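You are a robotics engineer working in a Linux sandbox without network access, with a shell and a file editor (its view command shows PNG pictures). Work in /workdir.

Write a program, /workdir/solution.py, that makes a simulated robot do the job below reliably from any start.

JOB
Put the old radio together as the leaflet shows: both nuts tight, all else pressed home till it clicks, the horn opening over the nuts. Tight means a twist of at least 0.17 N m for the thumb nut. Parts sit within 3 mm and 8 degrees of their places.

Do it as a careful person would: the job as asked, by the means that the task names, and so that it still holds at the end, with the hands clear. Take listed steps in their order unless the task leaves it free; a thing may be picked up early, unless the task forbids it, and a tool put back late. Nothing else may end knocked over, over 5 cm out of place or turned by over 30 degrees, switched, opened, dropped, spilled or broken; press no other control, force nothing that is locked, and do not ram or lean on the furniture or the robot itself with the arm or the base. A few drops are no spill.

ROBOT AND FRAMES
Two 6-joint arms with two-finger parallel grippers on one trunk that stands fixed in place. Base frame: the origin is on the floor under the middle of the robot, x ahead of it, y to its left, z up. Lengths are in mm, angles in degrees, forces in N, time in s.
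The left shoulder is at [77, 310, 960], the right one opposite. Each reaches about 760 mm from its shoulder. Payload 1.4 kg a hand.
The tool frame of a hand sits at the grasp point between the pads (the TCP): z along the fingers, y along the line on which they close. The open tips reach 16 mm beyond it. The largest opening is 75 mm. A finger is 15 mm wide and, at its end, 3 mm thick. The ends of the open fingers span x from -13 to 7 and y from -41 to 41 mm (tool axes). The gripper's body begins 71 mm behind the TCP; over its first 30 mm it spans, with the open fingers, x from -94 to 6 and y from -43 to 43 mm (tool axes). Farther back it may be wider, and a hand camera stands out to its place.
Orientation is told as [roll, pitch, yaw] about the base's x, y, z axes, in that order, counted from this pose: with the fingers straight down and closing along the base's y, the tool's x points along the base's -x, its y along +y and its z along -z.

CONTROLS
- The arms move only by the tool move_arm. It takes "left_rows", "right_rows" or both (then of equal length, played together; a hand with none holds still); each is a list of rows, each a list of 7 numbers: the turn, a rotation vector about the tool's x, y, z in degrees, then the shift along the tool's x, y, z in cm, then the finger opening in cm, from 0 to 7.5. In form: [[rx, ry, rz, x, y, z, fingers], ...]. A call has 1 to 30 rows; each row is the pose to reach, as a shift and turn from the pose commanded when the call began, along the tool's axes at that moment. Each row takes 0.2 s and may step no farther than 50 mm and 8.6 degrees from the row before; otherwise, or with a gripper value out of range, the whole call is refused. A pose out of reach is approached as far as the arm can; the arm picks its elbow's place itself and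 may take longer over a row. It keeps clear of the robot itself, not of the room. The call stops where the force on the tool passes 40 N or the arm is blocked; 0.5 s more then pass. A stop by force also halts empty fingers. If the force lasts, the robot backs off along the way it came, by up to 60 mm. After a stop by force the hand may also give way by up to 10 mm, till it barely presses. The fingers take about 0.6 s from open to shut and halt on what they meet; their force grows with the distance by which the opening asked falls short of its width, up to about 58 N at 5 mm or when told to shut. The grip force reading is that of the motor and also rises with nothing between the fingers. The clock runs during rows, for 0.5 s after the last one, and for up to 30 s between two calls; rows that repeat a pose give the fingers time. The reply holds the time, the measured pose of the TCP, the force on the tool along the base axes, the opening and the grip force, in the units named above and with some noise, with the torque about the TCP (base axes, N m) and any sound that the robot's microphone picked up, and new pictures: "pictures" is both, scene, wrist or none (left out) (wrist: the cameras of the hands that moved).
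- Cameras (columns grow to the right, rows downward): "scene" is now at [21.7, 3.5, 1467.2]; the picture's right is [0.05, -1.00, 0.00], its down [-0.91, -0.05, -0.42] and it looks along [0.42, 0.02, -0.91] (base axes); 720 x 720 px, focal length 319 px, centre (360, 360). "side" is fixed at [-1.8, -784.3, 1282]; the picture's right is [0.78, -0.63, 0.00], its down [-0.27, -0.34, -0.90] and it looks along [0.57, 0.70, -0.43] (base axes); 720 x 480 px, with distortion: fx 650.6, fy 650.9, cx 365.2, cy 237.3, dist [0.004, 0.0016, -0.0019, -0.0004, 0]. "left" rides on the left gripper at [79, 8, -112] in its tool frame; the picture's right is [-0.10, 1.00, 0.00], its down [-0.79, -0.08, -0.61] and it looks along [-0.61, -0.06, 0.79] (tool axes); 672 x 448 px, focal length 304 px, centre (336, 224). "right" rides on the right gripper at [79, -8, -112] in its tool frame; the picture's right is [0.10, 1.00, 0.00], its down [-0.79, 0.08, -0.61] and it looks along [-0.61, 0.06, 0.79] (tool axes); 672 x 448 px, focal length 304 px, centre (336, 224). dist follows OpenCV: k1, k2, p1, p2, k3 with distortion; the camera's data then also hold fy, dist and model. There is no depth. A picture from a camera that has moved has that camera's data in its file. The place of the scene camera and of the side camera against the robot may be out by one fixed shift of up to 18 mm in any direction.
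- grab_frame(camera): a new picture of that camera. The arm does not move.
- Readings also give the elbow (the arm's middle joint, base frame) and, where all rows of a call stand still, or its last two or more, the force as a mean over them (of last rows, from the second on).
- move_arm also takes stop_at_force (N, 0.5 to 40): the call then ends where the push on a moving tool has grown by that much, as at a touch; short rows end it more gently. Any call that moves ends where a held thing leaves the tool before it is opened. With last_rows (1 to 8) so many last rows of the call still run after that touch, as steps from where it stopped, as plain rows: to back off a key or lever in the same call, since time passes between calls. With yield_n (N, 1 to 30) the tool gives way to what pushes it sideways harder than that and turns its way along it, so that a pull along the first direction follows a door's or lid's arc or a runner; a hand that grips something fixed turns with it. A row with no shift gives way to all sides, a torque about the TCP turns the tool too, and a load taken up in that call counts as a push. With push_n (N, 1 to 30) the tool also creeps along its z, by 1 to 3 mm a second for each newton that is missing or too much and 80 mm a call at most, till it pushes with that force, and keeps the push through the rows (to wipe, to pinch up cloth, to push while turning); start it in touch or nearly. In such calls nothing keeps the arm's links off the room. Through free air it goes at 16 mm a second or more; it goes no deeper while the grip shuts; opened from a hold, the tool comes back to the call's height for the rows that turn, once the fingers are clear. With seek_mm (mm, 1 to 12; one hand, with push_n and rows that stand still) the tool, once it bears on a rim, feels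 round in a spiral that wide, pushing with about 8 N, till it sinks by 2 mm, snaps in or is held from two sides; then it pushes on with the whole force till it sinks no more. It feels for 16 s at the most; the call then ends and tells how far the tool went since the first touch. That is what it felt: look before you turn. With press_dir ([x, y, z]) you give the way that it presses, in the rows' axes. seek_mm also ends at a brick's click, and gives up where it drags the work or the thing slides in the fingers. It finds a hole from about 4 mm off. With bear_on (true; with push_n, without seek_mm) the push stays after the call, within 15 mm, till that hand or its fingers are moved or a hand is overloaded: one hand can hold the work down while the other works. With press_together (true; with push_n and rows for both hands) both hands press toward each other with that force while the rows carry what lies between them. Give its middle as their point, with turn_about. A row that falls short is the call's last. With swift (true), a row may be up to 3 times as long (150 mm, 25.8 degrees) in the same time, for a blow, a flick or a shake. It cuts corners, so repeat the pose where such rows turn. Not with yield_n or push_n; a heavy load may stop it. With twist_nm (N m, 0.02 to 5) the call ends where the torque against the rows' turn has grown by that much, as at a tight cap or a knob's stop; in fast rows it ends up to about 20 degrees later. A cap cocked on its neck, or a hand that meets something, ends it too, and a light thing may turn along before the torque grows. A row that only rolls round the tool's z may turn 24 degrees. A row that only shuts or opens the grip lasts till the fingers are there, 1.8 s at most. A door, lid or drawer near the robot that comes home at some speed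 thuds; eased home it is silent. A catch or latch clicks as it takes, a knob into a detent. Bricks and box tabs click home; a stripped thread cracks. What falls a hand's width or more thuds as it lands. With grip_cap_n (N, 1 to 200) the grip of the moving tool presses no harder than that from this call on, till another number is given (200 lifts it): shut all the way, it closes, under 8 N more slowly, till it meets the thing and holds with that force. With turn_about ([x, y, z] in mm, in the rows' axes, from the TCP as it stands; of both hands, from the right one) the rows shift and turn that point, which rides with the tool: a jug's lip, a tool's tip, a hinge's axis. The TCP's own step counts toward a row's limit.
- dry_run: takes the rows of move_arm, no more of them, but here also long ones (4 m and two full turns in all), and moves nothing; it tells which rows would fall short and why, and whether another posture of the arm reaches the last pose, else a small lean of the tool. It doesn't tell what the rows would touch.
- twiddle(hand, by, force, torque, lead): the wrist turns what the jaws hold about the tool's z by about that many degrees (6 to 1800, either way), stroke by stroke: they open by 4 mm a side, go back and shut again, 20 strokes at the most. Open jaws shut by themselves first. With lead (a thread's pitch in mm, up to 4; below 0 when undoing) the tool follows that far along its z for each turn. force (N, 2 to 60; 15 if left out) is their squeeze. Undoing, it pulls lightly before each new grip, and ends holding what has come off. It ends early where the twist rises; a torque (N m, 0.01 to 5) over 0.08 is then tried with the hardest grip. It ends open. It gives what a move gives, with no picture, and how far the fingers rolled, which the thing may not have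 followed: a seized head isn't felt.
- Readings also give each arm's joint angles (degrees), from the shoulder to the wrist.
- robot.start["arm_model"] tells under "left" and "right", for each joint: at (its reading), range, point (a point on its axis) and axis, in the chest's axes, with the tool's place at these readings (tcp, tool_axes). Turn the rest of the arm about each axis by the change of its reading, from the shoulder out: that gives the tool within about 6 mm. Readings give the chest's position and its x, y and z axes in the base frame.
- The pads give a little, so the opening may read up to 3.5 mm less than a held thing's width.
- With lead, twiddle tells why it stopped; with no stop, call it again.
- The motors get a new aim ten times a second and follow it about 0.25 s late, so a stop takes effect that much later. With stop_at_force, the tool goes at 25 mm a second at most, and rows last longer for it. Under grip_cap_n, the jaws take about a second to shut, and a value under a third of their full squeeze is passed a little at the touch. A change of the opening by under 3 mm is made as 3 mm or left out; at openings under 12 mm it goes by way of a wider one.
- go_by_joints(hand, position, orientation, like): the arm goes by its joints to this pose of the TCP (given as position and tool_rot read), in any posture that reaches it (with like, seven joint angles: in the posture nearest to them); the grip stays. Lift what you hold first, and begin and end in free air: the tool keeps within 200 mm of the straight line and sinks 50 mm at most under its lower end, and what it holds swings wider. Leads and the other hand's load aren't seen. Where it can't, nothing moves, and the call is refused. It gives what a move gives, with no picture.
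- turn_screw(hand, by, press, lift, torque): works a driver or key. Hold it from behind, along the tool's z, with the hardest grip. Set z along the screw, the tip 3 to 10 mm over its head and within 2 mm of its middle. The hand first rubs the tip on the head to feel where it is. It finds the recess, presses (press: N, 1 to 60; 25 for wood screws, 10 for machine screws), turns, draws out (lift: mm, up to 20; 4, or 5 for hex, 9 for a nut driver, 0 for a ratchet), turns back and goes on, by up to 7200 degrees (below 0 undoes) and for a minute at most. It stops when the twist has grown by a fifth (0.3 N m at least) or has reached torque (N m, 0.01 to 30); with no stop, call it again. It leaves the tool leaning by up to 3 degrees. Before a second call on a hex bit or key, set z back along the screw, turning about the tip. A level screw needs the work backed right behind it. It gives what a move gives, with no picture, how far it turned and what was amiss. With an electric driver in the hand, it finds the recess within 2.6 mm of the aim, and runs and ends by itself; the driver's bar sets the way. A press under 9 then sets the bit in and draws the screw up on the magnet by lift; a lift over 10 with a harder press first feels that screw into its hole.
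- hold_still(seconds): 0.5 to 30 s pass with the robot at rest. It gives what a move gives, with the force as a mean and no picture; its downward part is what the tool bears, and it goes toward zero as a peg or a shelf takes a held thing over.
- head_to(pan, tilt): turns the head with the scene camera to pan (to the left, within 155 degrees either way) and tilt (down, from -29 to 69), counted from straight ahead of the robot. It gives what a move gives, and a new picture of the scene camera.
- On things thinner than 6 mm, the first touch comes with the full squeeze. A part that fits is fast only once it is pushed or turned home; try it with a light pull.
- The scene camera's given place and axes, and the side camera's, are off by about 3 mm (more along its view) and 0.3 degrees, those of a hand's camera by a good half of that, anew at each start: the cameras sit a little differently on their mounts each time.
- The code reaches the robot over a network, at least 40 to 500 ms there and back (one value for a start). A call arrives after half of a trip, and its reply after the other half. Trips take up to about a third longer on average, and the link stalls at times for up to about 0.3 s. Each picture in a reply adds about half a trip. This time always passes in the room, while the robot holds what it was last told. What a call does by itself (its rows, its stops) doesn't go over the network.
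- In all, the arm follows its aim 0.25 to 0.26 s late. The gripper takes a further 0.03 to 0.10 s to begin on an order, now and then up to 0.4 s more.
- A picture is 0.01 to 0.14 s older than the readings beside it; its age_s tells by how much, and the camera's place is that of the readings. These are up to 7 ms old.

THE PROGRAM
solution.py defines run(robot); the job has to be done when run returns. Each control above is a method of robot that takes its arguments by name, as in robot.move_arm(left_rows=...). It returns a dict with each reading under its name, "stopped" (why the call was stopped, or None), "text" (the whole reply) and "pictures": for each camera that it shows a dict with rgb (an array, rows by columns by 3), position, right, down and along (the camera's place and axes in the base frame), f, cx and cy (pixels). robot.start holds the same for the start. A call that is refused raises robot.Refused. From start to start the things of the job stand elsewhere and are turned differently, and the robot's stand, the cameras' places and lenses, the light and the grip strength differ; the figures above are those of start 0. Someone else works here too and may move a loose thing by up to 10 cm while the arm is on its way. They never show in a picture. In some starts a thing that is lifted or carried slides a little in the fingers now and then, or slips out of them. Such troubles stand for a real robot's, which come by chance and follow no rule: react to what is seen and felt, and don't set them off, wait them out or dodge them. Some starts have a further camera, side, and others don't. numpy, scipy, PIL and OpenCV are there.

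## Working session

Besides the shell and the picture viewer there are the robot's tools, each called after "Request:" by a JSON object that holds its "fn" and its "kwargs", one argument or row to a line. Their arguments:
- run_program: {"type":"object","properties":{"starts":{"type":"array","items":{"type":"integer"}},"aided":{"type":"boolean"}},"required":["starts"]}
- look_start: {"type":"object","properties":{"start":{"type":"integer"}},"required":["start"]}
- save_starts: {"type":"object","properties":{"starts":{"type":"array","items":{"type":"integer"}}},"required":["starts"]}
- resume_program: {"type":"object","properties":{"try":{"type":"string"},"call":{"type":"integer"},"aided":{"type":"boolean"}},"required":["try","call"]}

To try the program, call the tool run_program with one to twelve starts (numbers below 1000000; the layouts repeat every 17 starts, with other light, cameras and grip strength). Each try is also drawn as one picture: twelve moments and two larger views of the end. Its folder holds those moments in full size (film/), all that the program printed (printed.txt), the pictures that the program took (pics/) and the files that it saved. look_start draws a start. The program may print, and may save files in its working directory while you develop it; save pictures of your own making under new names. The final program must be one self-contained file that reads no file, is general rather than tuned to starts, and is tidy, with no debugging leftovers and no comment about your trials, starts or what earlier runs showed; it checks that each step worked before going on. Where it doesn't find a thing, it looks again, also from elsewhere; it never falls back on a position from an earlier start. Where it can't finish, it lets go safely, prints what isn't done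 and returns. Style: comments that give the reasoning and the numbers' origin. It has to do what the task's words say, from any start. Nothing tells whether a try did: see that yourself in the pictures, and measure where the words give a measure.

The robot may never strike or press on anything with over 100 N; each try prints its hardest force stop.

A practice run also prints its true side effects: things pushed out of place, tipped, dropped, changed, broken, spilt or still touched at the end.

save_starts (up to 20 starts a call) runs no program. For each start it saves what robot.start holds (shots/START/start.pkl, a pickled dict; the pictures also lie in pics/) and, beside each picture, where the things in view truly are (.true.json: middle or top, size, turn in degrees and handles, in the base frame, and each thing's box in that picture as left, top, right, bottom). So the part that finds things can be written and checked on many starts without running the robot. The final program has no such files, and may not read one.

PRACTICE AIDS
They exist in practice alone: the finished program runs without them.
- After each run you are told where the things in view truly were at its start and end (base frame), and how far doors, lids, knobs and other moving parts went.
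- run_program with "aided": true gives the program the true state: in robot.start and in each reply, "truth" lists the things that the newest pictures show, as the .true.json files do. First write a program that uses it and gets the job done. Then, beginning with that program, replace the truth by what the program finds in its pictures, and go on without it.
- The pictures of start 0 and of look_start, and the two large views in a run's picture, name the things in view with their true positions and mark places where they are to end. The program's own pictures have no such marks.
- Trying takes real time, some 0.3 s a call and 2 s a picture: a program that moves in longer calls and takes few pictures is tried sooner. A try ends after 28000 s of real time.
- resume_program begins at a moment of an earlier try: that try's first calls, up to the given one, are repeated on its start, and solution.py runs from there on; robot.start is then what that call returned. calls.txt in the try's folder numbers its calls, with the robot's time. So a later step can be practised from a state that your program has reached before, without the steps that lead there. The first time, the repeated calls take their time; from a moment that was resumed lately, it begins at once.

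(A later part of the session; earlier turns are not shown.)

View /workdir/v/a.png

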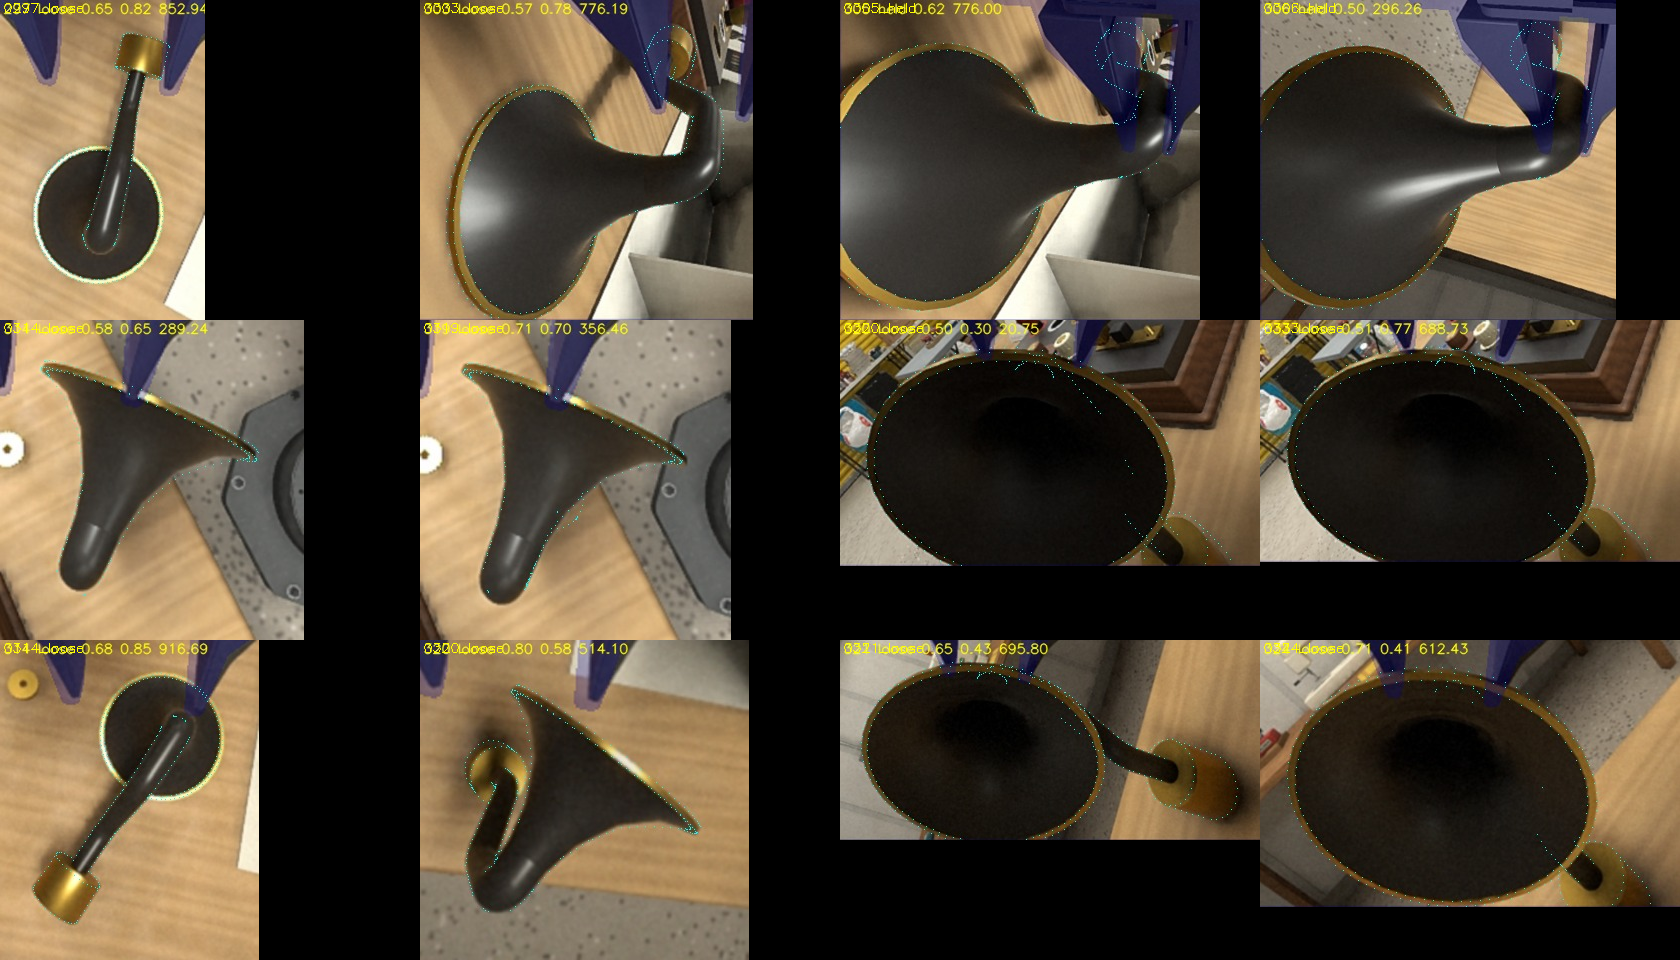

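```bash
cd /workdir; wc -l src/* dev/x5.py; cat src/a_geometry.py src/b_models.py
```

```text
   271 src/a_geometry.py
   191 src/b_models.py
   262 src/c_vision.py
   280 src/d_arm.py
   333 src/e_bench.py
   249 src/f_plan.py
   375 src/g_work.py
   125 src/z_debug.py
    98 dev/x5.py
  2184 total
import copy
import itertools
from collections import namedtuple

import cv2
import numpy as np
from numpy.lib.stride_tricks import sliding_window_view
from scipy import ndimage
from scipy.optimize import least_squares
from scipy.spatial import ConvexHull
from scipy.spatial.transform import Rotation

# ---------------------------------------------------------------------------------------------
# Poses. All are 4 x 4 matrices (or stacks of them), in mm and degrees.
# ---------------------------------------------------------------------------------------------

X, Y, Z = np.eye(3)


def unit(v):
    return v / (np.linalg.norm(v, axis=-1, keepdims=True) + 1e-12)


def pose(rot=None, at=(0, 0, 0)):
    rot, at = np.eye(3) if rot is None else np.asarray(rot), np.asarray(at, float)
    T = np.zeros(np.broadcast_shapes(rot.shape[:-2], at.shape[:-1]) + (4, 4))
    T[..., :3, :3], T[..., :3, 3], T[..., 3, 3] = rot, at, 1
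    return T


def shift(v):
    return pose(at=v)


def turn(axis, degrees=1.0, about=(0, 0, 0)):
    """A turn by the rotation vector axis * degrees that leaves the point `about` in place."""
    vector = np.radians(np.asarray(degrees, float)[..., None] * axis)
    rot = Rotation.from_rotvec(vector.reshape(-1, 3)).as_matrix().reshape(vector.shape + (3,))
    return pose(rot, about - rot @ np.asarray(about, float))


def turn_of(T):
    rot = T[..., :3, :3]
    vector = Rotation.from_matrix(rot.reshape(-1, 3, 3)).as_rotvec(degrees=True)
    return vector.reshape(rot.shape[:-1])


def inv(T):
    back = np.swapaxes(T[..., :3, :3], -1, -2)
    return pose(back, -(back @ T[..., :3, 3:])[..., 0])


def carry(T, points):
    """Points (n x 3, or one point) given in the frame T, in T's parent frame."""
    points = np.asarray(points, float)
    if points.ndim == 1:
        return T[..., :3, :3] @ points + T[..., :3, 3]
    return points @ np.swapaxes(T[..., :3, :3], -1, -2) + T[..., None, :3, 3]


def swing(a, b, about=(0, 0, 0)):
    """The shortest turn that takes direction a to direction b."""
    axis = np.cross(a, b)
    return turn(unit(axis), np.degrees(np.arctan2(np.linalg.norm(axis), a @ b)), about)


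def angle(a, b):
    return np.degrees(np.arccos(np.clip((unit(a) * unit(b)).sum(-1), -1, 1)))


def line(A, B, step=8.0, turn_step=4.0):
    """Poses on the straight way from A (left out) to B."""
    way, vector = B[:3, 3] - A[:3, 3], turn_of(B @ inv(A))
    n = int(np.ceil(max(np.linalg.norm(way) / step, np.linalg.norm(vector) / turn_step, 1e-6)))
    share = np.arange(1, n + 1) / n
    return pose(turn(vector, share)[:, :3, :3] @ A[:3, :3], A[:3, 3] + share[:, None] * way)


def grid(*axes):
    return np.array(list(itertools.product(*axes)), float)


def spaced(low, high, step):
    return np.linspace(low, high, int(np.ceil((high - low) / step)) + 1)


# ---------------------------------------------------------------------------------------------
# Shapes. One description of a thing serves to find it in pictures and to keep clear of it.
# ---------------------------------------------------------------------------------------------

WOOD, BRASS, BLACK, CHROME, RED, GREEN, BLUE, BROWN, CREAM, WHITE, PANEL, PINE = range(12)


class Shape:
    """A union of lathed solids, blocks and pipes.

    skin:    surface points with their colours.
    hoops:   circles on curved faces (centre, axis, radius, radial and axial part of the
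             normal), from which the outline for any viewpoint follows.
    creases: points on sharp or painted edges (point, tangent, the normals on either side).
    """

    def __init__(self, fine=1.0):
        self.fine = fine
        self.skin, self.hoops, self.creases, self.solids = [], [], [], []

    def _circle(self, T, r, z, step):
        a = np.linspace(0, 2 * np.pi, max(8, int(2 * np.pi * r / step)), endpoint=False)
        out = np.c_[np.cos(a), np.sin(a), 0 * a] @ T[:3, :3].T
        return T[:3, 3] + z * T[:3, 2] + r * out, out

    def _paint(self, points, colour):
        self.skin.append(np.c_[points, np.full(len(points), colour)])

    def circle(self, T, r, z, one=(0, 1), other=(0, 1)):
        points, out = self._circle(T, r, z, 2 * self.fine)
        normals = [n[0] * out + n[1] * T[:3, 2] for n in (one, other)]
        self.creases.append(np.hstack([points, np.cross(T[:3, 2], out), *normals]))
        return self

    def ring(self, centre, inner, outer, colour):
        """A ring painted on a level face."""
        for skin in self.skin:
            r = np.linalg.norm(skin[:, :3] - centre, axis=1)
            skin[(inner <= r) & (r <= outer), 3] = colour
        for r in (inner, outer):
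            if r:
                self.circle(shift(centre), r, 0)
        return self

    def lathe(self, profile, T=pose()):
        """profile: (radius, height, colour of the face that begins there), anticlockwise."""
        corners = np.array([p[:2] for p in profile], float)
        sides = np.roll(corners, -1, 0) - corners
        normals = unit(np.c_[sides[:, 1], -sides[:, 0]])
        for i, (corner, side, normal) in enumerate(zip(corners, sides, normals)):
            if corner[0] == 0 and side[0] == 0:
                continue
            n = int(np.ceil(np.linalg.norm(side) / self.fine))
            for k, (r, z) in enumerate(corner + (np.arange(n)[:, None] + 0.5) / n * side):
                self._paint(self._circle(T, r, z, self.fine)[0], profile[i][2])
                if normal[0] > 0.05 and k % 2 == 0:
                    self.hoops.append([np.r_[T[:3, 3] + z * T[:3, 2], T[:3, 2], r, normal]])
            before = normals[i - 1]
            sharp = before[0] * normal[1] - before[1] * normal[0] > 0.8
            if corner[0] > 0 and (sharp or profile[i][2] != profile[i - 1][2]):
                self.circle(T, *corner, before, normal)
            elif corner[0] > 0 and before[0] * normal[1] - before[1] * normal[0] > 0:
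                # A gentle bend is an outline only where the view grazes it.
                for share in np.arange(0.1, 1, 0.1):
                    self.hoops.append([np.r_[T[:3, 3] + corner[1] * T[:3, 2], T[:3, 2], corner[0],
                                             unit(before + share * (normal - before))]])

        def distance(points):
            p = carry(inv(T), points)
            p = np.c_[np.hypot(p[:, 0], p[:, 1]), p[:, 2]]
            near, inside = np.full(len(p), np.inf), np.zeros(len(p), bool)
            for corner, side in zip(corners, sides):
                if corner[0] == 0 and side[0] == 0:
                    continue
                d = p - corner
                along = np.clip(d @ side / (side @ side), 0, 1)
                near = np.minimum(near, np.hypot(*(d - along[:, None] * side).T))
                if side[1]:
                    share = d[:, 1] / side[1]
                    level = (d[:, 1] >= 0) != (d[:, 1] >= side[1])
                    inside ^= level & (d[:, 0] < share * side[0])
            return np.where(inside, -near, near)

        self.solids.append(distance)
        return self

    def block(self, low, high, colour, rounded=0.0, edged=True):
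        low, high = np.array(low, float), np.array(high, float)
        for k, side in itertools.product(range(3), (low, high)):
            self._paint(grid(*[[side[i]] if i == k else spaced(low[i], high[i], self.fine)
                               for i in range(3)]), colour)
        low, high = low + rounded, high - rounded
        for k, a, b in itertools.product(range(3), (-1, 1), (-1, 1)):
            tangent, one, other = np.roll(np.eye(3), -k, 0) * [[1], [a], [b]]
            half = (high - low) / 2
            points = (low + high) / 2 + (one + other) * half
            points = points + spaced(-half[k], half[k], 2 * self.fine)[:, None] * tangent
            store, rest = ((self.hoops, [tangent, (rounded, 1, 0)]) if rounded
                           else (self.creases, [tangent, one, other]))
            if edged:
                store.append(np.c_[points, np.tile(np.ravel(rest), (len(points), 1))])

        def distance(points):
            d = np.maximum(low - points, points - high)
            return np.linalg.norm(np.maximum(d, 0), axis=1) + np.minimum(d.max(1), 0) - rounded

        self.solids.append(distance)
        return self

    def pipe(self, knots, colour):
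        """knots: (x, y, z, radius) along its middle line."""
        knots, balls = np.array(knots, float), []
        for a, b in zip(knots, knots[1:]):
            length, axis = np.linalg.norm(b[:3] - a[:3]), unit(b[:3] - a[:3])
            for k, along in enumerate(spaced(0, length, self.fine)):
                ball = a + (b - a) * along / length
                self._paint(self._circle(shift(ball[:3]) @ swing(Z, axis), ball[3], 0,
                                         self.fine)[0], colour)
                if k % 2 == 0:
                    balls.append(ball)
                    self.hoops.append([np.r_[ball[:3], axis, ball[3], 1, (a[3] - b[3]) / length]])

        def distance(points):
            near = np.full(len(points), np.inf)
            for ball in balls:
                near = np.minimum(near, np.linalg.norm(points - ball[:3], axis=1) - ball[3])
            return near

        self.solids.append(distance)
        return self

    def done(self):
        skin = np.vstack(self.skin)
        skin = skin[self.distance(skin[:, :3]) > -0.3]
        self.points, self.colours = skin[:, :3], skin[:, 3].astype(int)
        self.normals = unit(np.stack([self.distance(self.points + d) - self.distance(self.points - d)
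                                      for d in 0.2 * np.eye(3)], 1))
        self.hoops = np.vstack(self.hoops or [np.zeros((0, 9))])
        self.creases = np.vstack(self.creases or [np.zeros((0, 12))])
        self.low, self.high = self.points.min(0), self.points.max(0)
        self.middle = (self.low + self.high) / 2
        self.radius = np.linalg.norm(self.points - self.middle, axis=1).max()
        cells = np.floor(self.points / (6 * self.fine))
        self.sparse = self.points[np.unique(cells, axis=0, return_index=True)[1]]
        self.table = None
        return self

    def distance(self, points):
        return np.min([solid(points) for solid in self.solids], 0)

    def quick_distance(self, points):
        """The same from a table that reaches 24 mm round the shape; farther out a lower bound."""
        step, origin = 1.5 * self.fine, self.low - 24
        if self.table is None:
            axes = [np.arange(a, b + 24 + step, step) for a, b in zip(origin, self.high)]
            cells = np.stack(np.meshgrid(*axes, indexing="ij"), -1)
            self.table = self.distance(cells.reshape(-1, 3)).reshape(cells.shape[:3])
        index = (points - origin) / step
        inside = np.clip(index, 0, np.array(self.table.shape) - 1)
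        near = ndimage.map_coordinates(self.table, inside.T, order=1)
        beyond = np.linalg.norm(index - inside, axis=1) * step
        return np.where(beyond > 0, np.hypot(near, beyond), near)

    def edges(self, eye):
        """The edge points seen from `eye`, each with the normal of its plane through the eye."""
        centre, axis, (r, radial, axial) = self.hoops[:, :3], self.hoops[:, 3:6], self.hoops[:, 6:].T
        up = ((eye - centre) * axis).sum(1)
        level = eye - centre - up[:, None] * axis
        cos = (r - axial * up / radial) / (np.linalg.norm(level, axis=1) + 1e-9)
        some, sin = np.abs(cos) < 1, np.sqrt(np.clip(1 - cos ** 2, 0, 1))
        points, normals = [], []
        for side in (-1, 1):
            out = cos[:, None] * unit(level) + side * sin[:, None] * np.cross(axis, unit(level))
            points.append((centre + r[:, None] * out)[some])
            normals.append((radial[:, None] * out + axial[:, None] * axis)[some])
        point, tangent, one, other = np.split(self.creases, 4, 1)
        ray = unit(eye - point)
        facing = np.maximum((ray * one).sum(1), (ray * other).sum(1)) > 0.03
        points.append(point[facing])
        normals.append(np.cross(tangent, ray)[facing])
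        points, normals = np.vstack(points), np.vstack(normals)
        depths = np.r_[0, np.geomspace(1.5, 2 * self.radius, 12 * round(self.fine))]
        rays = points[:, None] + depths[:, None] * unit(eye - points)[:, None]
        seen = self.quick_distance(rays.reshape(-1, 3)).reshape(len(points), -1).min(1) > -0.45
        return points[seen], normals[seen]


# ---------------------------------------------------------------------------------------------
# The radio. Its sizes were measured in hand-camera pictures.
# The cabinet's frame lies in the middle of its panel: x toward the valves, y toward the coils.
# A part's frame lies at the end that goes in first, with z along the way that it comes out.
# ---------------------------------------------------------------------------------------------

PANEL_HEIGHT = 64
VALVE_SOCKETS = [(42, 135), (42, 75), (42, 15), (42, -45)]
HORN_SOCKET = (40, -122)
COIL_SOCKETS = [(-42, 140), (-42, 92)]
DIALS = [(-42, 35), (-42, -30)]
STUDS = [(-42, -88.4), (-42, -146.4)]


def cabinet_shape():
    shape = Shape(2).block((-80, -170, -12), (80, 170, 0), PANEL)
    shape.block((-89, -179, -PANEL_HEIGHT), (89, 179, -12), BROWN, edged=False)
    for at, colour in zip(VALVE_SOCKETS, (RED, WHITE, BRASS, WHITE)):
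        shape.ring((*at, 0), 13.6, 21.2, colour)
    shape.ring((*HORN_SOCKET, 0), 21, 26.2, BRASS)
    for ((x, y), colour), pin in itertools.product(zip(COIL_SOCKETS, (GREEN, BLUE)), (-9, 9)):
        shape.ring((x + pin, y, 0), 2.7, 7.6, colour)
    for at, radius, colour in zip(DIALS, (22.1, 14.2), (BROWN, CREAM)):
        shape.ring((*at, 0), 0, radius, colour)
    for at in DIALS:
        shape.lathe([(0, 0, BRASS), (3, 0, BRASS), (3, 12, BRASS), (0, 13, BRASS)], shift((*at, 0)))
    for at in STUDS:
        shape.lathe([(r, z, BRASS) for r, z in [(0, 0), (7, 0), (7, 2.8), (5.8, 4), (3, 4), (3, 14.3),
                                                (0, 15)]], shift((*at, 0)))
    return shape.done()


def holder_shape():
    """Its top is hardly lighter than the table, so its shaded sides and its holes must tell."""
    shape = Shape(2).block((-35, -60, 0), (35, 60, 20), PINE)
    for skin in shape.skin:
        skin[skin[:, 2] < 19, 3] = BROWN
    for x, y in grid((-12, 12), (-24, 24)):
        shape.ring((x, y, 20), 0, 3, BROWN)
    return shape.done()


def link_shape():
    shape = Shape().block((-38, -8.9, 0), (38, 8.9, 2), BRASS)
    shape.block((-7.9, -6.9, 2), (7.9, 6.9, 17.6), BLACK, rounded=1.5)
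    return shape.ring((-29, 0, 2), 0, 4, BLACK).ring((29, 0, 2), 0, 4, BLACK).done()


def nut_shape():
    return Shape().lathe([(0, 0, BRASS), (6, 0, BRASS), (6, 5, BRASS), (12.3, 5, BRASS),
                          (12.3, 17, BRASS), (3, 17, BLACK), (0, 17, BLACK)]).done()


def knob_shape(skirt, colour):
    return Shape().lathe([(0, 0, colour), (skirt, 0, colour), (skirt, 2.7, colour),
                          (12.4, 3.5, colour), (12.4, 20.3, colour), (11, 23, colour),
                          (7, 23, BRASS), (0, 23, BRASS)]).done()


def valve_shape(colour):
    bulb = [(12.3, 22.4), (16.5, 40), (16.5, 57.6), (10.8, 69.3), (10.8, 81.5), (7, 86.2), (0, 87)]
    return Shape().lathe([(0, 0, BLACK), (12.8, 0, BLACK), (12.8, 22.3, colour)]
                         + [(r, z, colour) for r, z in bulb]).done()


def coil_shape(colour):
    shape = Shape().block((-8, -16, 11.5), (8, 16, 27.4), BLACK, rounded=1.5)
    shape.lathe([(14, -7, colour), (25.5, -7, colour), (25.5, 7, colour), (14, 7, colour)],
                shift((0, 0, 51)) @ turn(Y, 90))
    for y in (-9, 9):
        shape.lathe([(0, 0, BRASS), (1.4, 0.6, BRASS), (2, 2, BRASS), (2, 12.5, BRASS),
                     (0, 12.5, BRASS)], shift((0, y, 0)))
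    return shape.done()


def horn_shape():
    """The bell opens along x."""
    shape = Shape(2).lathe([(0, 0, BRASS), (19.8, 0, BRASS), (19.8, 27.5, BRASS), (0, 27.5, BRASS)])
    shape.pipe([(x, 0, z, r) for x, z, r in [
        (0, 27, 6.6), (0, 52, 7.1), (-1.4, 59, 7.3), (-5.4, 65, 7.4), (-34.3, 94.2, 8.4),
        (-38.6, 100.6, 8.7), (-40, 108, 9), (-40, 138.5, 10.3), (-37.7, 145.6, 10.6),
        (-31.4, 149.5, 10.9), (-27, 150, 11.2)]], BLACK)
    flare = [(0, -30), (9, -30), (11.2, -27), (13.4, -6), (19.3, 9), (26.8, 22), (38.6, 32.6)]
    rim = [(53, 42), (56, 42), (56, 45.3)]
    return shape.lathe([(r, z, BLACK) for r, z in flare] + [(r, z, BRASS) for r, z in rim]
                       + [(53, 45.3, BLACK), (0, 45.3, BLACK)], shift((0, 0, 150)) @ turn(Y, 90)).done()


def pinches(width, middle, closing, in_tool=(0, 0, 4), cost=0.0):
    """The grips that close along `closing` on the part's point `middle`, from every side.

    That point comes to lie at `in_tool`. Each row: the tool's pose in the part, width, cost.
    """
    frame = shift(middle) @ swing(Y, unit(np.array(closing) + [1e-6, 0, 0]))
    tools = frame @ turn(Y, np.arange(0, 360, 10)) @ shift(-np.array(in_tool))
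    return [(T, width, cost) for T in tools]


def around(axis, start, degrees):
    return [carry(turn(axis, d), start) for d in degrees]


class Kind:
    """A sort of part: its shape, how it may lie on the table and how it may be gripped.

    fold:  how many turns about its z leave it looking the same (24 stands for round).
    downs: for each way that it may lie, roughly which of its directions points down. The first
           so many are `usual`; the others come only from a fall.
    """

    def __init__(self, name, shape, colour, fold, downs, grips=(), usual=1):
        self.name, self.shape, self.colour, self.round = name, shape, colour, fold == 24
        self.spins, self.usual = turn(Z, np.arange(fold) * 360 / fold), usual
        faces = ConvexHull(shape.points).equations
        self.rests = []
        for down in downs:
            # It settles on the face of its hull that lies that way from its middle.
            depth = -(faces[:, :3] @ shape.middle + faces[:, 3])
            face = np.argmax(faces[:, :3] @ np.array(down, float) / depth)
            tilt = swing(unit(faces[face, :3] + [1e-6, 0, 0]), -Z)
            self.rests.append(shift(depth[face] * Z) @ tilt @ shift(-shape.middle))
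        if grips:
            self.grips, self.widths, self.costs = map(np.array, zip(*grips))

    def lying(self, at, step, rests=None):
        """Its poses on the table at `at`, turned in steps of so many degrees."""
        poses = []
        for rest in self.rests if rests is None else rests:
            span = 360 / len(self.spins) if abs(rest[2, 2]) > 0.99 else 360
            poses += list(shift(at) @ turn(Z, np.arange(0, span, step)) @ rest)
        return np.array(poses)


# Low parts are taken with the very tips, so that these stay 3 mm clear of what lies below.
TIPS = (2, 0, 9)


def valve_kind(name, colour):
    grips = (pinches(33, (0, 0, 49), Y) + pinches(21.6, (0, 0, 77), Y, TIPS, 1.5)
             + pinches(25.6, (0, 0, 11), Y, TIPS, 1.0))
    return Kind(name, valve_shape(colour), colour, 24, [(1, 0, -0.5), -Z], grips, 2)


def knob_kind(name, skirt, colour):
    return Kind(name, knob_shape(skirt, colour), colour, 24, [-Z, Z, X],
                pinches(24.8, (0, 0, 14), Y, TIPS))


def coil_kind(name, colour):
    grips = pinches(16, (0, 0, 21), X, TIPS, 0.5) + pinches(14, (0, 0, 70), X, cost=0.5)
    grips += pinches(32, (0, 0, 18), Y, (2, 0, 12), 0.5)
    for slant in (-40, -20, 0, 20, 40):
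        grips += pinches(51, (0, 0, 51), carry(turn(X, slant), Y), (2, 0, 12), abs(slant) / 60)
    return Kind(name, coil_shape(colour), colour, 2, [X, Y], grips)


def horn_kind():
    grips = []
    for closing in around(Z, Y, range(0, 360, 15)):
        grips += pinches(14, (0, 0, 44), closing, (-2, 0, 2))
        grips += pinches(19.3, (-40, 0, 122), closing, (-4, 0, -2), 3.0)
        grips += pinches(15.8, (-17, 0, 77), carry(turn(Y, -45), closing), (-2, 0, 2), 1.5)
    for closing in around(X, Y, range(0, 360, 15)):
        grips += pinches(24.5, (-19, 0, 150), closing, (-2, 0, 2), 2.0)
    return Kind("horn", horn_shape(), BLACK, 1, [(1, 0, 0.4), (-0.03, 0, -1), Y, -Y], grips, 2)


CABINET = cabinet_shape()
HOLDER = Kind("coil holder", holder_shape(), BROWN, 2, [-Z])
LINK = Kind("link", link_shape(), BRASS, 2, [-Z, Y, (0.3, 0, 1)],
            pinches(13.8, (0, 0, 12.5), Y, TIPS) + pinches(15.8, (0, 0, 12.5), X, TIPS))
NUT = Kind("thumb nut", nut_shape(), BRASS, 24, [-Z, Z, (1, 0, 0.1)],
           pinches(24.6, (0, 0, 12), Y, TIPS))
BROWN_KNOB, CREAM_KNOB = knob_kind("brown knob", 24, BROWN), knob_kind("cream knob", 16, CREAM)
RED_VALVE, GOLD_VALVE = valve_kind("red valve", RED), valve_kind("gold valve", BRASS)
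SILVER_VALVE = valve_kind("silver valve", CHROME)
GREEN_COIL, BLUE_COIL = coil_kind("green coil", GREEN), coil_kind("blue coil", BLUE)
HORN = horn_kind()
PARTS = [LINK, NUT, NUT, BROWN_KNOB, CREAM_KNOB, RED_VALVE, SILVER_VALVE, GOLD_VALVE, SILVER_VALVE,
         GREEN_COIL, BLUE_COIL, HORN]


# Where each of these goes, in the leaflet's order: its socket, how far above the panel its lower
# end sits when home and when it first meets rim or pin, and its turn about the upright.
SEATS = ([(np.mean(STUDS, 0), 4, 15, 90)] + [(at, 6, 15, 0) for at in STUDS]
         + [(at, 0, 13, 0) for at in DIALS] + [(at, -15, 0, 0) for at in VALVE_SOCKETS]
         + [(at, -11.5, 0, 90) for at in COIL_SOCKETS] + [(HORN_SOCKET, -20, 0, 180)])
DEPTHS = [meets - home for _, home, meets, _ in SEATS]
SEATS = [shift((*at, home)) @ turn(Z, degrees) for at, home, _, degrees in SEATS]
```

```bash
cd /workdir; cat src/c_vision.py
```

```text
# ---------------------------------------------------------------------------------------------
# Seeing. A shape is first matched by its colours, then fitted by its edges.
# ---------------------------------------------------------------------------------------------

# log(red / green), log(green / blue) and log(brightness), each less the table's, so that a
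# camera's cast and the light drop out. Mean and spread of the pixels of each material.
PALETTE = [
    (WOOD, 0.8, (0.00, 0.00, -0.02), (0.02, 0.03, 0.10)),
    (WOOD, 0.2, (0.02, 0.01, -0.40), (0.03, 0.04, 0.22)),
    (BRASS, 0.5, (0.01, 0.30, -0.28), (0.05, 0.14, 0.22)),
    (BRASS, 0.2, (0.16, 0.62, -0.78), (0.07, 0.17, 0.18)),
    (BRASS, 0.3, (-0.07, 0.18, 0.08), (0.05, 0.14, 0.20)),
    (BLACK, 0.5, (0.00, 0.00, -1.15), (0.08, 0.15, 0.38)),
    (BLACK, 0.5, (-0.14, -0.25, -0.90), (0.05, 0.08, 0.32)),
    (CHROME, 0.6, (-0.17, -0.27, -0.36), (0.04, 0.06, 0.38)),
    (CHROME, 0.4, (-0.04, -0.07, -0.55), (0.05, 0.08, 0.24)),
    (RED, 1.0, (0.55, -0.19, -0.40), (0.16, 0.08, 0.25)),
    (GREEN, 1.0, (-0.54, -0.01, -0.55), (0.13, 0.07, 0.30)),
    (BLUE, 1.0, (-0.41, -0.65, -0.45), (0.10, 0.11, 0.30)),
    (BROWN, 0.5, (0.10, -0.08, -0.58), (0.05, 0.07, 0.18)),
    (BROWN, 0.5, (0.13, 0.16, -1.00), (0.07, 0.12, 0.30)),
    (CREAM, 0.65, (-0.13, -0.14, 0.13), (0.04, 0.05, 0.20)),
    (CREAM, 0.35, (-0.05, -0.03, -0.40), (0.03, 0.04, 0.20)),
    (WHITE, 1.0, (-0.20, -0.31, 0.30), (0.03, 0.05, 0.14)),
    (PANEL, 1.0, (-0.15, -0.29, -0.82), (0.04, 0.06, 0.34)),
    (PINE, 1.0, (-0.02, -0.01, 0.09), (0.02, 0.03, 0.06)),
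]
# Glossy things partly take on the look of what they mirror: material, look, share.
GLOSS = [(BROWN, CHROME, 0.12), (BROWN, CREAM, 0.12), (BLACK, CHROME, 0.15), (RED, BROWN, 0.15)]


class View:
    """A picture, the pose of its camera (x right, y down, z ahead) and which pixels count."""

    def __init__(self, picture, T=None):
        if T is None:
            axes = np.array([picture[k] for k in ("right", "down", "along")]).T
            T = pose(Rotation.from_matrix(axes).as_matrix(), picture["position"])
        self.T, self.f = T, picture["f"]
        self.centre = np.array([picture["cx"], picture["cy"]]) - 0.5
        self.rgb = cv2.GaussianBlur(picture["rgb"].astype(np.float32), (0, 0), 0.6)
        self.free = np.pad(np.ones(np.array(self.rgb.shape[:2]) - 2, np.uint8), 1)
        self.wood = self.tone = self.evidence = None
        # How sharply the picture changes along x and along y, and the product of both, against
        # the sharpest change nearby. A change of hue counts double, as shading hardly alters it.
        grey = self.rgb.mean(2, keepdims=True)
        hues = np.dstack([grey, 1.15 * (self.rgb - grey)])
        along_y, along_x = np.gradient(hues, axis=(0, 1)) / (cv2.blur(grey, (7, 7))[..., None] + 20)
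        ridges = np.stack([(along_x ** 2).sum(2), (along_y ** 2).sum(2), (along_x * along_y).sum(2)])
        self.ridges = ridges / (cv2.dilate(ridges[0] + ridges[1], np.ones((5, 5))) + 0.035 ** 2)

    @property
    def eye(self):
        return self.T[:3, 3]

    def project(self, points):
        p = carry(inv(self.T), points)
        return p[..., :2] / np.maximum(p[..., 2:], 20) * self.f + self.centre, p[..., 2]

    def ray(self, pixels):
        flat = (np.asarray(pixels) - self.centre) / self.f
        return unit(np.concatenate([flat, np.ones(flat.shape[:-1] + (1,))], -1) @ self.T[:3, :3].T)

    def on_level(self, pixels, z):
        ray = self.ray(pixels)
        return self.eye + ray * (z - self.eye[2]) / np.minimum(ray[..., 2:], -1e-3)

    def at(self, image, pixels):
        """The image's values at these pixels, zero outside of it."""
        u, v = np.round(pixels).astype(int).T
        inside = (u >= 0) & (v >= 0) & (u < image.shape[1]) & (v < image.shape[0])
        return (image[v * inside, u * inside].T * inside).T

    def hide_hull(self, points, margin):
        pixels, depth = self.project(points)
        if depth.max() > 20:
            hull = cv2.convexHull(np.round(np.clip(pixels, -5000, 5000)).astype(np.int32))
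            cv2.fillConvexPoly(self.free, hull, 0)
            cv2.polylines(self.free, [hull], True, 0, 2 * margin + 1)

    def covered(self, shape, points, margin, before=np.inf):
        """The pixels that a thing's points cover, up to the depth `before`, with a margin in mm."""
        pixels, depth = self.project(points)
        some = (depth > 20) & (depth < before) & (self.at(self.free + 1, pixels) > 0)
        covered = np.zeros_like(self.free)
        if some.any():
            covered[tuple(np.round(pixels[some]).astype(int).T[::-1])] = 1
            scale = self.f / max(np.median(depth[some]), 60)
            size = 2 * int(round((margin + 0.5 * shape.fine) * scale)) + 1
            covered = cv2.dilate(covered, np.ones((size, size)))
        return covered > 0

    def hide(self, shape, points, margin, before=np.inf):
        self.free[self.covered(shape, points, margin, before)] = 0

    def read_colours(self, table_points, wood=None, usual=True):
        """Weighs for each pixel and material how much better it fits than the picture's mix.

        Only the `usual` pixels are asked for that mix and for the table's colour. That colour is
        read at `table_points`; where too few of them show, `wood` stands for it.
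        """
        r, g, b = np.log(self.rgb + 8).transpose(2, 0, 1)
        tone = np.dstack([r - g, g - b, np.log(self.rgb.mean(2) + 8)])
        (pixels, depth), usual = self.project(table_points), self.free * usual > 0
        seen = self.at(tone, pixels[(depth > 20) & self.at(usual, pixels)])
        if len(seen) >= 60 or wood is None:
            # Shadows and most things are darker than the table.
            wood = np.median(seen[seen[:, 2] >= np.percentile(seen[:, 2], 35)], 0)
        self.wood, self.tone = wood, tone - wood
        fits = np.zeros((PINE + 1,) + self.free.shape, np.float32)
        for colour, share, mean, spread in PALETTE:
            off = (((self.tone - np.float32(mean)) / np.float32(spread)) ** 2).sum(2)
            # Student's t with five degrees of freedom forgives glints and mixed pixels.
            fits[colour] += (1 + off / 5) ** -4 * float(share / np.prod(spread))
        for colour, look, share in GLOSS:
            fits[colour] += share * fits[look]
        fits += 0.05
        some = fits[:, ::4, ::4][:, usual[::4, ::4]]
        mix = np.maximum((some / some.sum(0)).sum(1) / (some.shape[1] + 1), 0.04)
        self.evidence = np.log(0.15 + 0.85 * fits / np.tensordot(mix / mix.sum(), fits, 1))

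    def cover(self, shape, T, step):
        """The pixels, `step` apart, that the shape covers, the material at each and its point."""
        rays = unit(shape.points - carry(inv(T), self.eye))
        facing = (rays * shape.normals).sum(1)
        # Where chrome mirrors the table it looks like the table.
        mirrored = (rays - 2 * facing[:, None] * shape.normals) @ T[2, :3]
        colours = np.where((shape.colours == CHROME) & (mirrored < -0.04), WOOD, shape.colours)
        points = carry(T, shape.points[facing < 0])
        pixels, depth = self.project(points)
        order = np.argsort(depth)
        cells = np.round(pixels[order] / step).astype(int)
        first = np.unique(cells @ [1, 100000], return_index=True)[1]
        return cells[first] * step, colours[facing < 0][order[first]], points[order[first]]

    def match(self, shape, poses, reach, grain=None):
        """The best of the poses, each also slid in the picture by up to `reach` mm.

        Gives the pose, the slide in pixels, the sum of the evidence and the agreeing share.
        """
        middle = carry(poses[0], shape.middle)
        scale = self.f / max(self.project(middle)[1], 60)
        step = int(max(1, round(scale * (grain or shape.radius / 20))))
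        n = int(np.ceil(reach * scale / step))
        covers = [self.cover(shape, T, step) for T in poses]
        pixels = np.vstack([c[0] for c in covers])
        size = np.array(self.free.shape[::-1])
        low = np.clip(pixels.min(0), -n * step, size) - n * step
        high = np.clip(pixels.max(0), 0, size + n * step) + n * step
        u, v = [np.arange(a, max(b, a + 2 * n * step) + 1, step) for a, b in zip(low, high)]
        inside = np.outer((v >= 0) & (v < size[1]), (u >= 0) & (u < size[0]))
        rows, columns = np.ix_(np.clip(v, 0, size[1] - 1), np.clip(u, 0, size[0] - 1))
        evidence = self.evidence[:, rows, columns] * (self.free[rows, columns] * inside)
        windows = sliding_window_view(evidence, (2 * n + 1, 2 * n + 1), (1, 2))
        # Of equally good slides the shortest is wanted.
        slides = np.stack(np.meshgrid(*[np.arange(-n, n + 1)] * 2), -1)
        toll = 0.02 * np.linalg.norm(slides, axis=2)
        best = (poses[0], np.zeros(2), -np.inf, 0.0)
        for T, (pixels, colours, _) in zip(poses, covers):
            cells = (pixels - low) // step - n
            some = ((cells >= 0) & (cells < windows.shape[2:0:-1])).all(1)
            each = windows[colours[some], cells[some, 1], cells[some, 0]]
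            sums = each.sum(0) - toll
            k = np.unravel_index(sums.argmax(), sums.shape)
            if sums[k] * step ** 2 > best[2]:
                each = each[:, k[0], k[1]]
                share = (each > 0).sum() / max((each != 0).sum(), 0.4 * len(pixels))
                best = (T, slides[k] * step, sums[k] * step ** 2, share)
        return best

    def slid(self, shape, T, slide, how):
        """The pose moved by `slide` pixels: on its "level", "across" the view, or "swung"."""
        middle = carry(T, shape.middle)
        pixel = self.project(middle)[0]
        if how == "level":
            return shift(self.on_level(pixel + slide, middle[2]) - self.on_level(pixel, middle[2])) @ T
        swung = swing(self.ray(pixel), self.ray(pixel + slide), self.eye)
        return swung @ T if how == "swung" else shift(carry(swung, middle) - middle) @ T

    def weigh(self, shape, T, moves):
        """How well colours and edges bear out the shape after each of these small moves from T."""
        scale = self.f / max(self.project(carry(T, shape.middle))[1], 60)
        step = max(1, scale * shape.radius / 16, 1.5 * scale * shape.fine)
        _, colours, inside = self.cover(shape, T, step)
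        outline, normals = shape.edges(carry(inv(T), self.eye))
        nx, ny = unit((normals @ T[:3, :3].T @ self.T[:3, :3])[:, :2]).T

        def spots(points):
            p = (inv(self.T) @ moves)[:, :3] @ np.r_[points.T, np.ones((1, len(points)))]
            u, v = (p[:, :2] / np.maximum(p[:, 2:], 20) * self.f).transpose(1, 0, 2)
            u, v = [np.clip(a + c + 0.5, 0, size - 1).astype(int)
                    for a, c, size in zip((u, v), self.centre, self.free.shape[::-1])]
            return v, u, self.free[v, u]

        v, u, free = spots(inside)
        colour = (self.evidence[colours, v, u] * free).sum(1) * (step / scale) ** 2
        v, u, free = spots(carry(T, outline))
        xx, yy, xy = self.ridges[:, v, u]
        across = xx * nx ** 2 + yy * ny ** 2 + 2 * xy * nx * ny
        edge = (np.maximum(3 * across - 2 * (xx + yy), 0) * free).sum(1) * 2 * shape.fine
        # 25 square mm of colour or 3 mm of edge count as one piece of evidence.
        return colour / 25 + edge / 3

    def hunt(self, shape, T, frame, spread):
        """The likeliest pose near T and its score; `spread` as in fit().

        Moves are drawn at random, each lot round the best tenth of the last.
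        """
        random, spread = np.random.default_rng(0), np.array(spread, float)
        sixes, now = random.normal(0, 1.3, (900, 6)), pose()
        for lot in range(7):
            moves = frame @ shift(sixes[:, 3:] * spread[3:]) @ turn(sixes[:, :3] * spread[:3]) @ inv(frame)
            scores = self.weigh(shape, now @ T, moves @ inv(now)) - 0.5 * (sixes ** 2).sum(1)
            order = np.argsort(-scores)
            best, now = sixes[order[:30]], moves[order[0]]
            mixes = random.normal(0, 1.25 / np.sqrt(30), (270, 30))
            sixes = np.vstack([best, best[:8].mean(0) + mixes @ (best - best.mean(0))])
        return now @ T, scores.max()

    def fit(self, shape, T, frame, spread, widths=(1.5, 1.5, 1.0, 1.0, 0.8, 0.8)):
        """Moves the pose till the shape's edges lie on the picture's.

        spread: how unsure the pose is about (degrees) and along (mm) the axes of `frame`.
        widths: how far off, in pixels, an edge is sought in each round.
        Gives the pose, the share of the visible edge that was found, and the weight matrix that
        the picture lends to these six moves.
        """
        total, prior = np.zeros(6), 1 / np.array(spread, float) ** 2
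        for width in widths:
            points, normals = shape.edges(carry(inv(T), self.eye))
            points, normals = carry(T, points), normals @ T[:3, :3].T
            pixels, depth = self.project(points)
            seen = (depth > 40) & (self.at(self.free, pixels) > 0)
            if seen.sum() < 12:
                return T, 0.0, np.zeros((6, 6))
            points, normals, pixels, depth = points[seen], normals[seen], pixels[seen], depth[seen]
            across = (normals @ self.T[:3, :3])[:, :2]
            steps = np.arange(-3 * width - 0.5, 3 * width + 0.6, 0.5)
            probes = pixels[:, None] + steps[:, None] * unit(across)[:, None]
            rgb = cv2.remap(self.rgb, probes.astype(np.float32), None, cv2.INTER_LINEAR,
                            borderMode=cv2.BORDER_REPLICATE)
            change = rgb[:, 2:] - rgb[:, :-2]
            grey = change.mean(2, keepdims=True)
            # A change of hue counts double, as shading and glints hardly alter it.
            sharp = grey[..., 0] ** 2 + 4 * ((change - grey) ** 2).mean(2)
            sharp /= (rgb.mean((1, 2))[:, None] + 20) ** 2
            pull = (sharp / (sharp.max(1, keepdims=True) + 0.03 ** 2)) ** 2
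            pull *= np.exp(-0.5 * (steps[1:-1] / width) ** 2)
            off, found = (pull @ steps[1:-1]) / (pull.sum(1) + 1e-9), pull.max(1)
            slopes = normals * (self.f / depth / np.linalg.norm(across, axis=1))[:, None]
            slopes = slopes @ frame[:3, :3]
            slopes = np.c_[np.radians(np.cross(carry(inv(frame), points), slopes)), slopes]
            # Errors along an edge go together, so all points count as 40 at most, each good to
            # 0.3 px in the picture and to 0.2 mm in the shape.
            weights = found * min(1, 40 / (found.sum() + 1e-9)) / (0.3 ** 2 + (0.2 * self.f / depth) ** 2)
            weight = slopes.T @ (slopes * weights[:, None])
            move = np.linalg.solve(weight + np.diag(prior), slopes.T @ (weights * off) - prior * total)
            total += move
            T = frame @ shift(move[3:]) @ turn(move[:3]) @ inv(frame) @ T
        return T, np.mean((found > 0.4) & (np.abs(off) < 0.7)), weight
```

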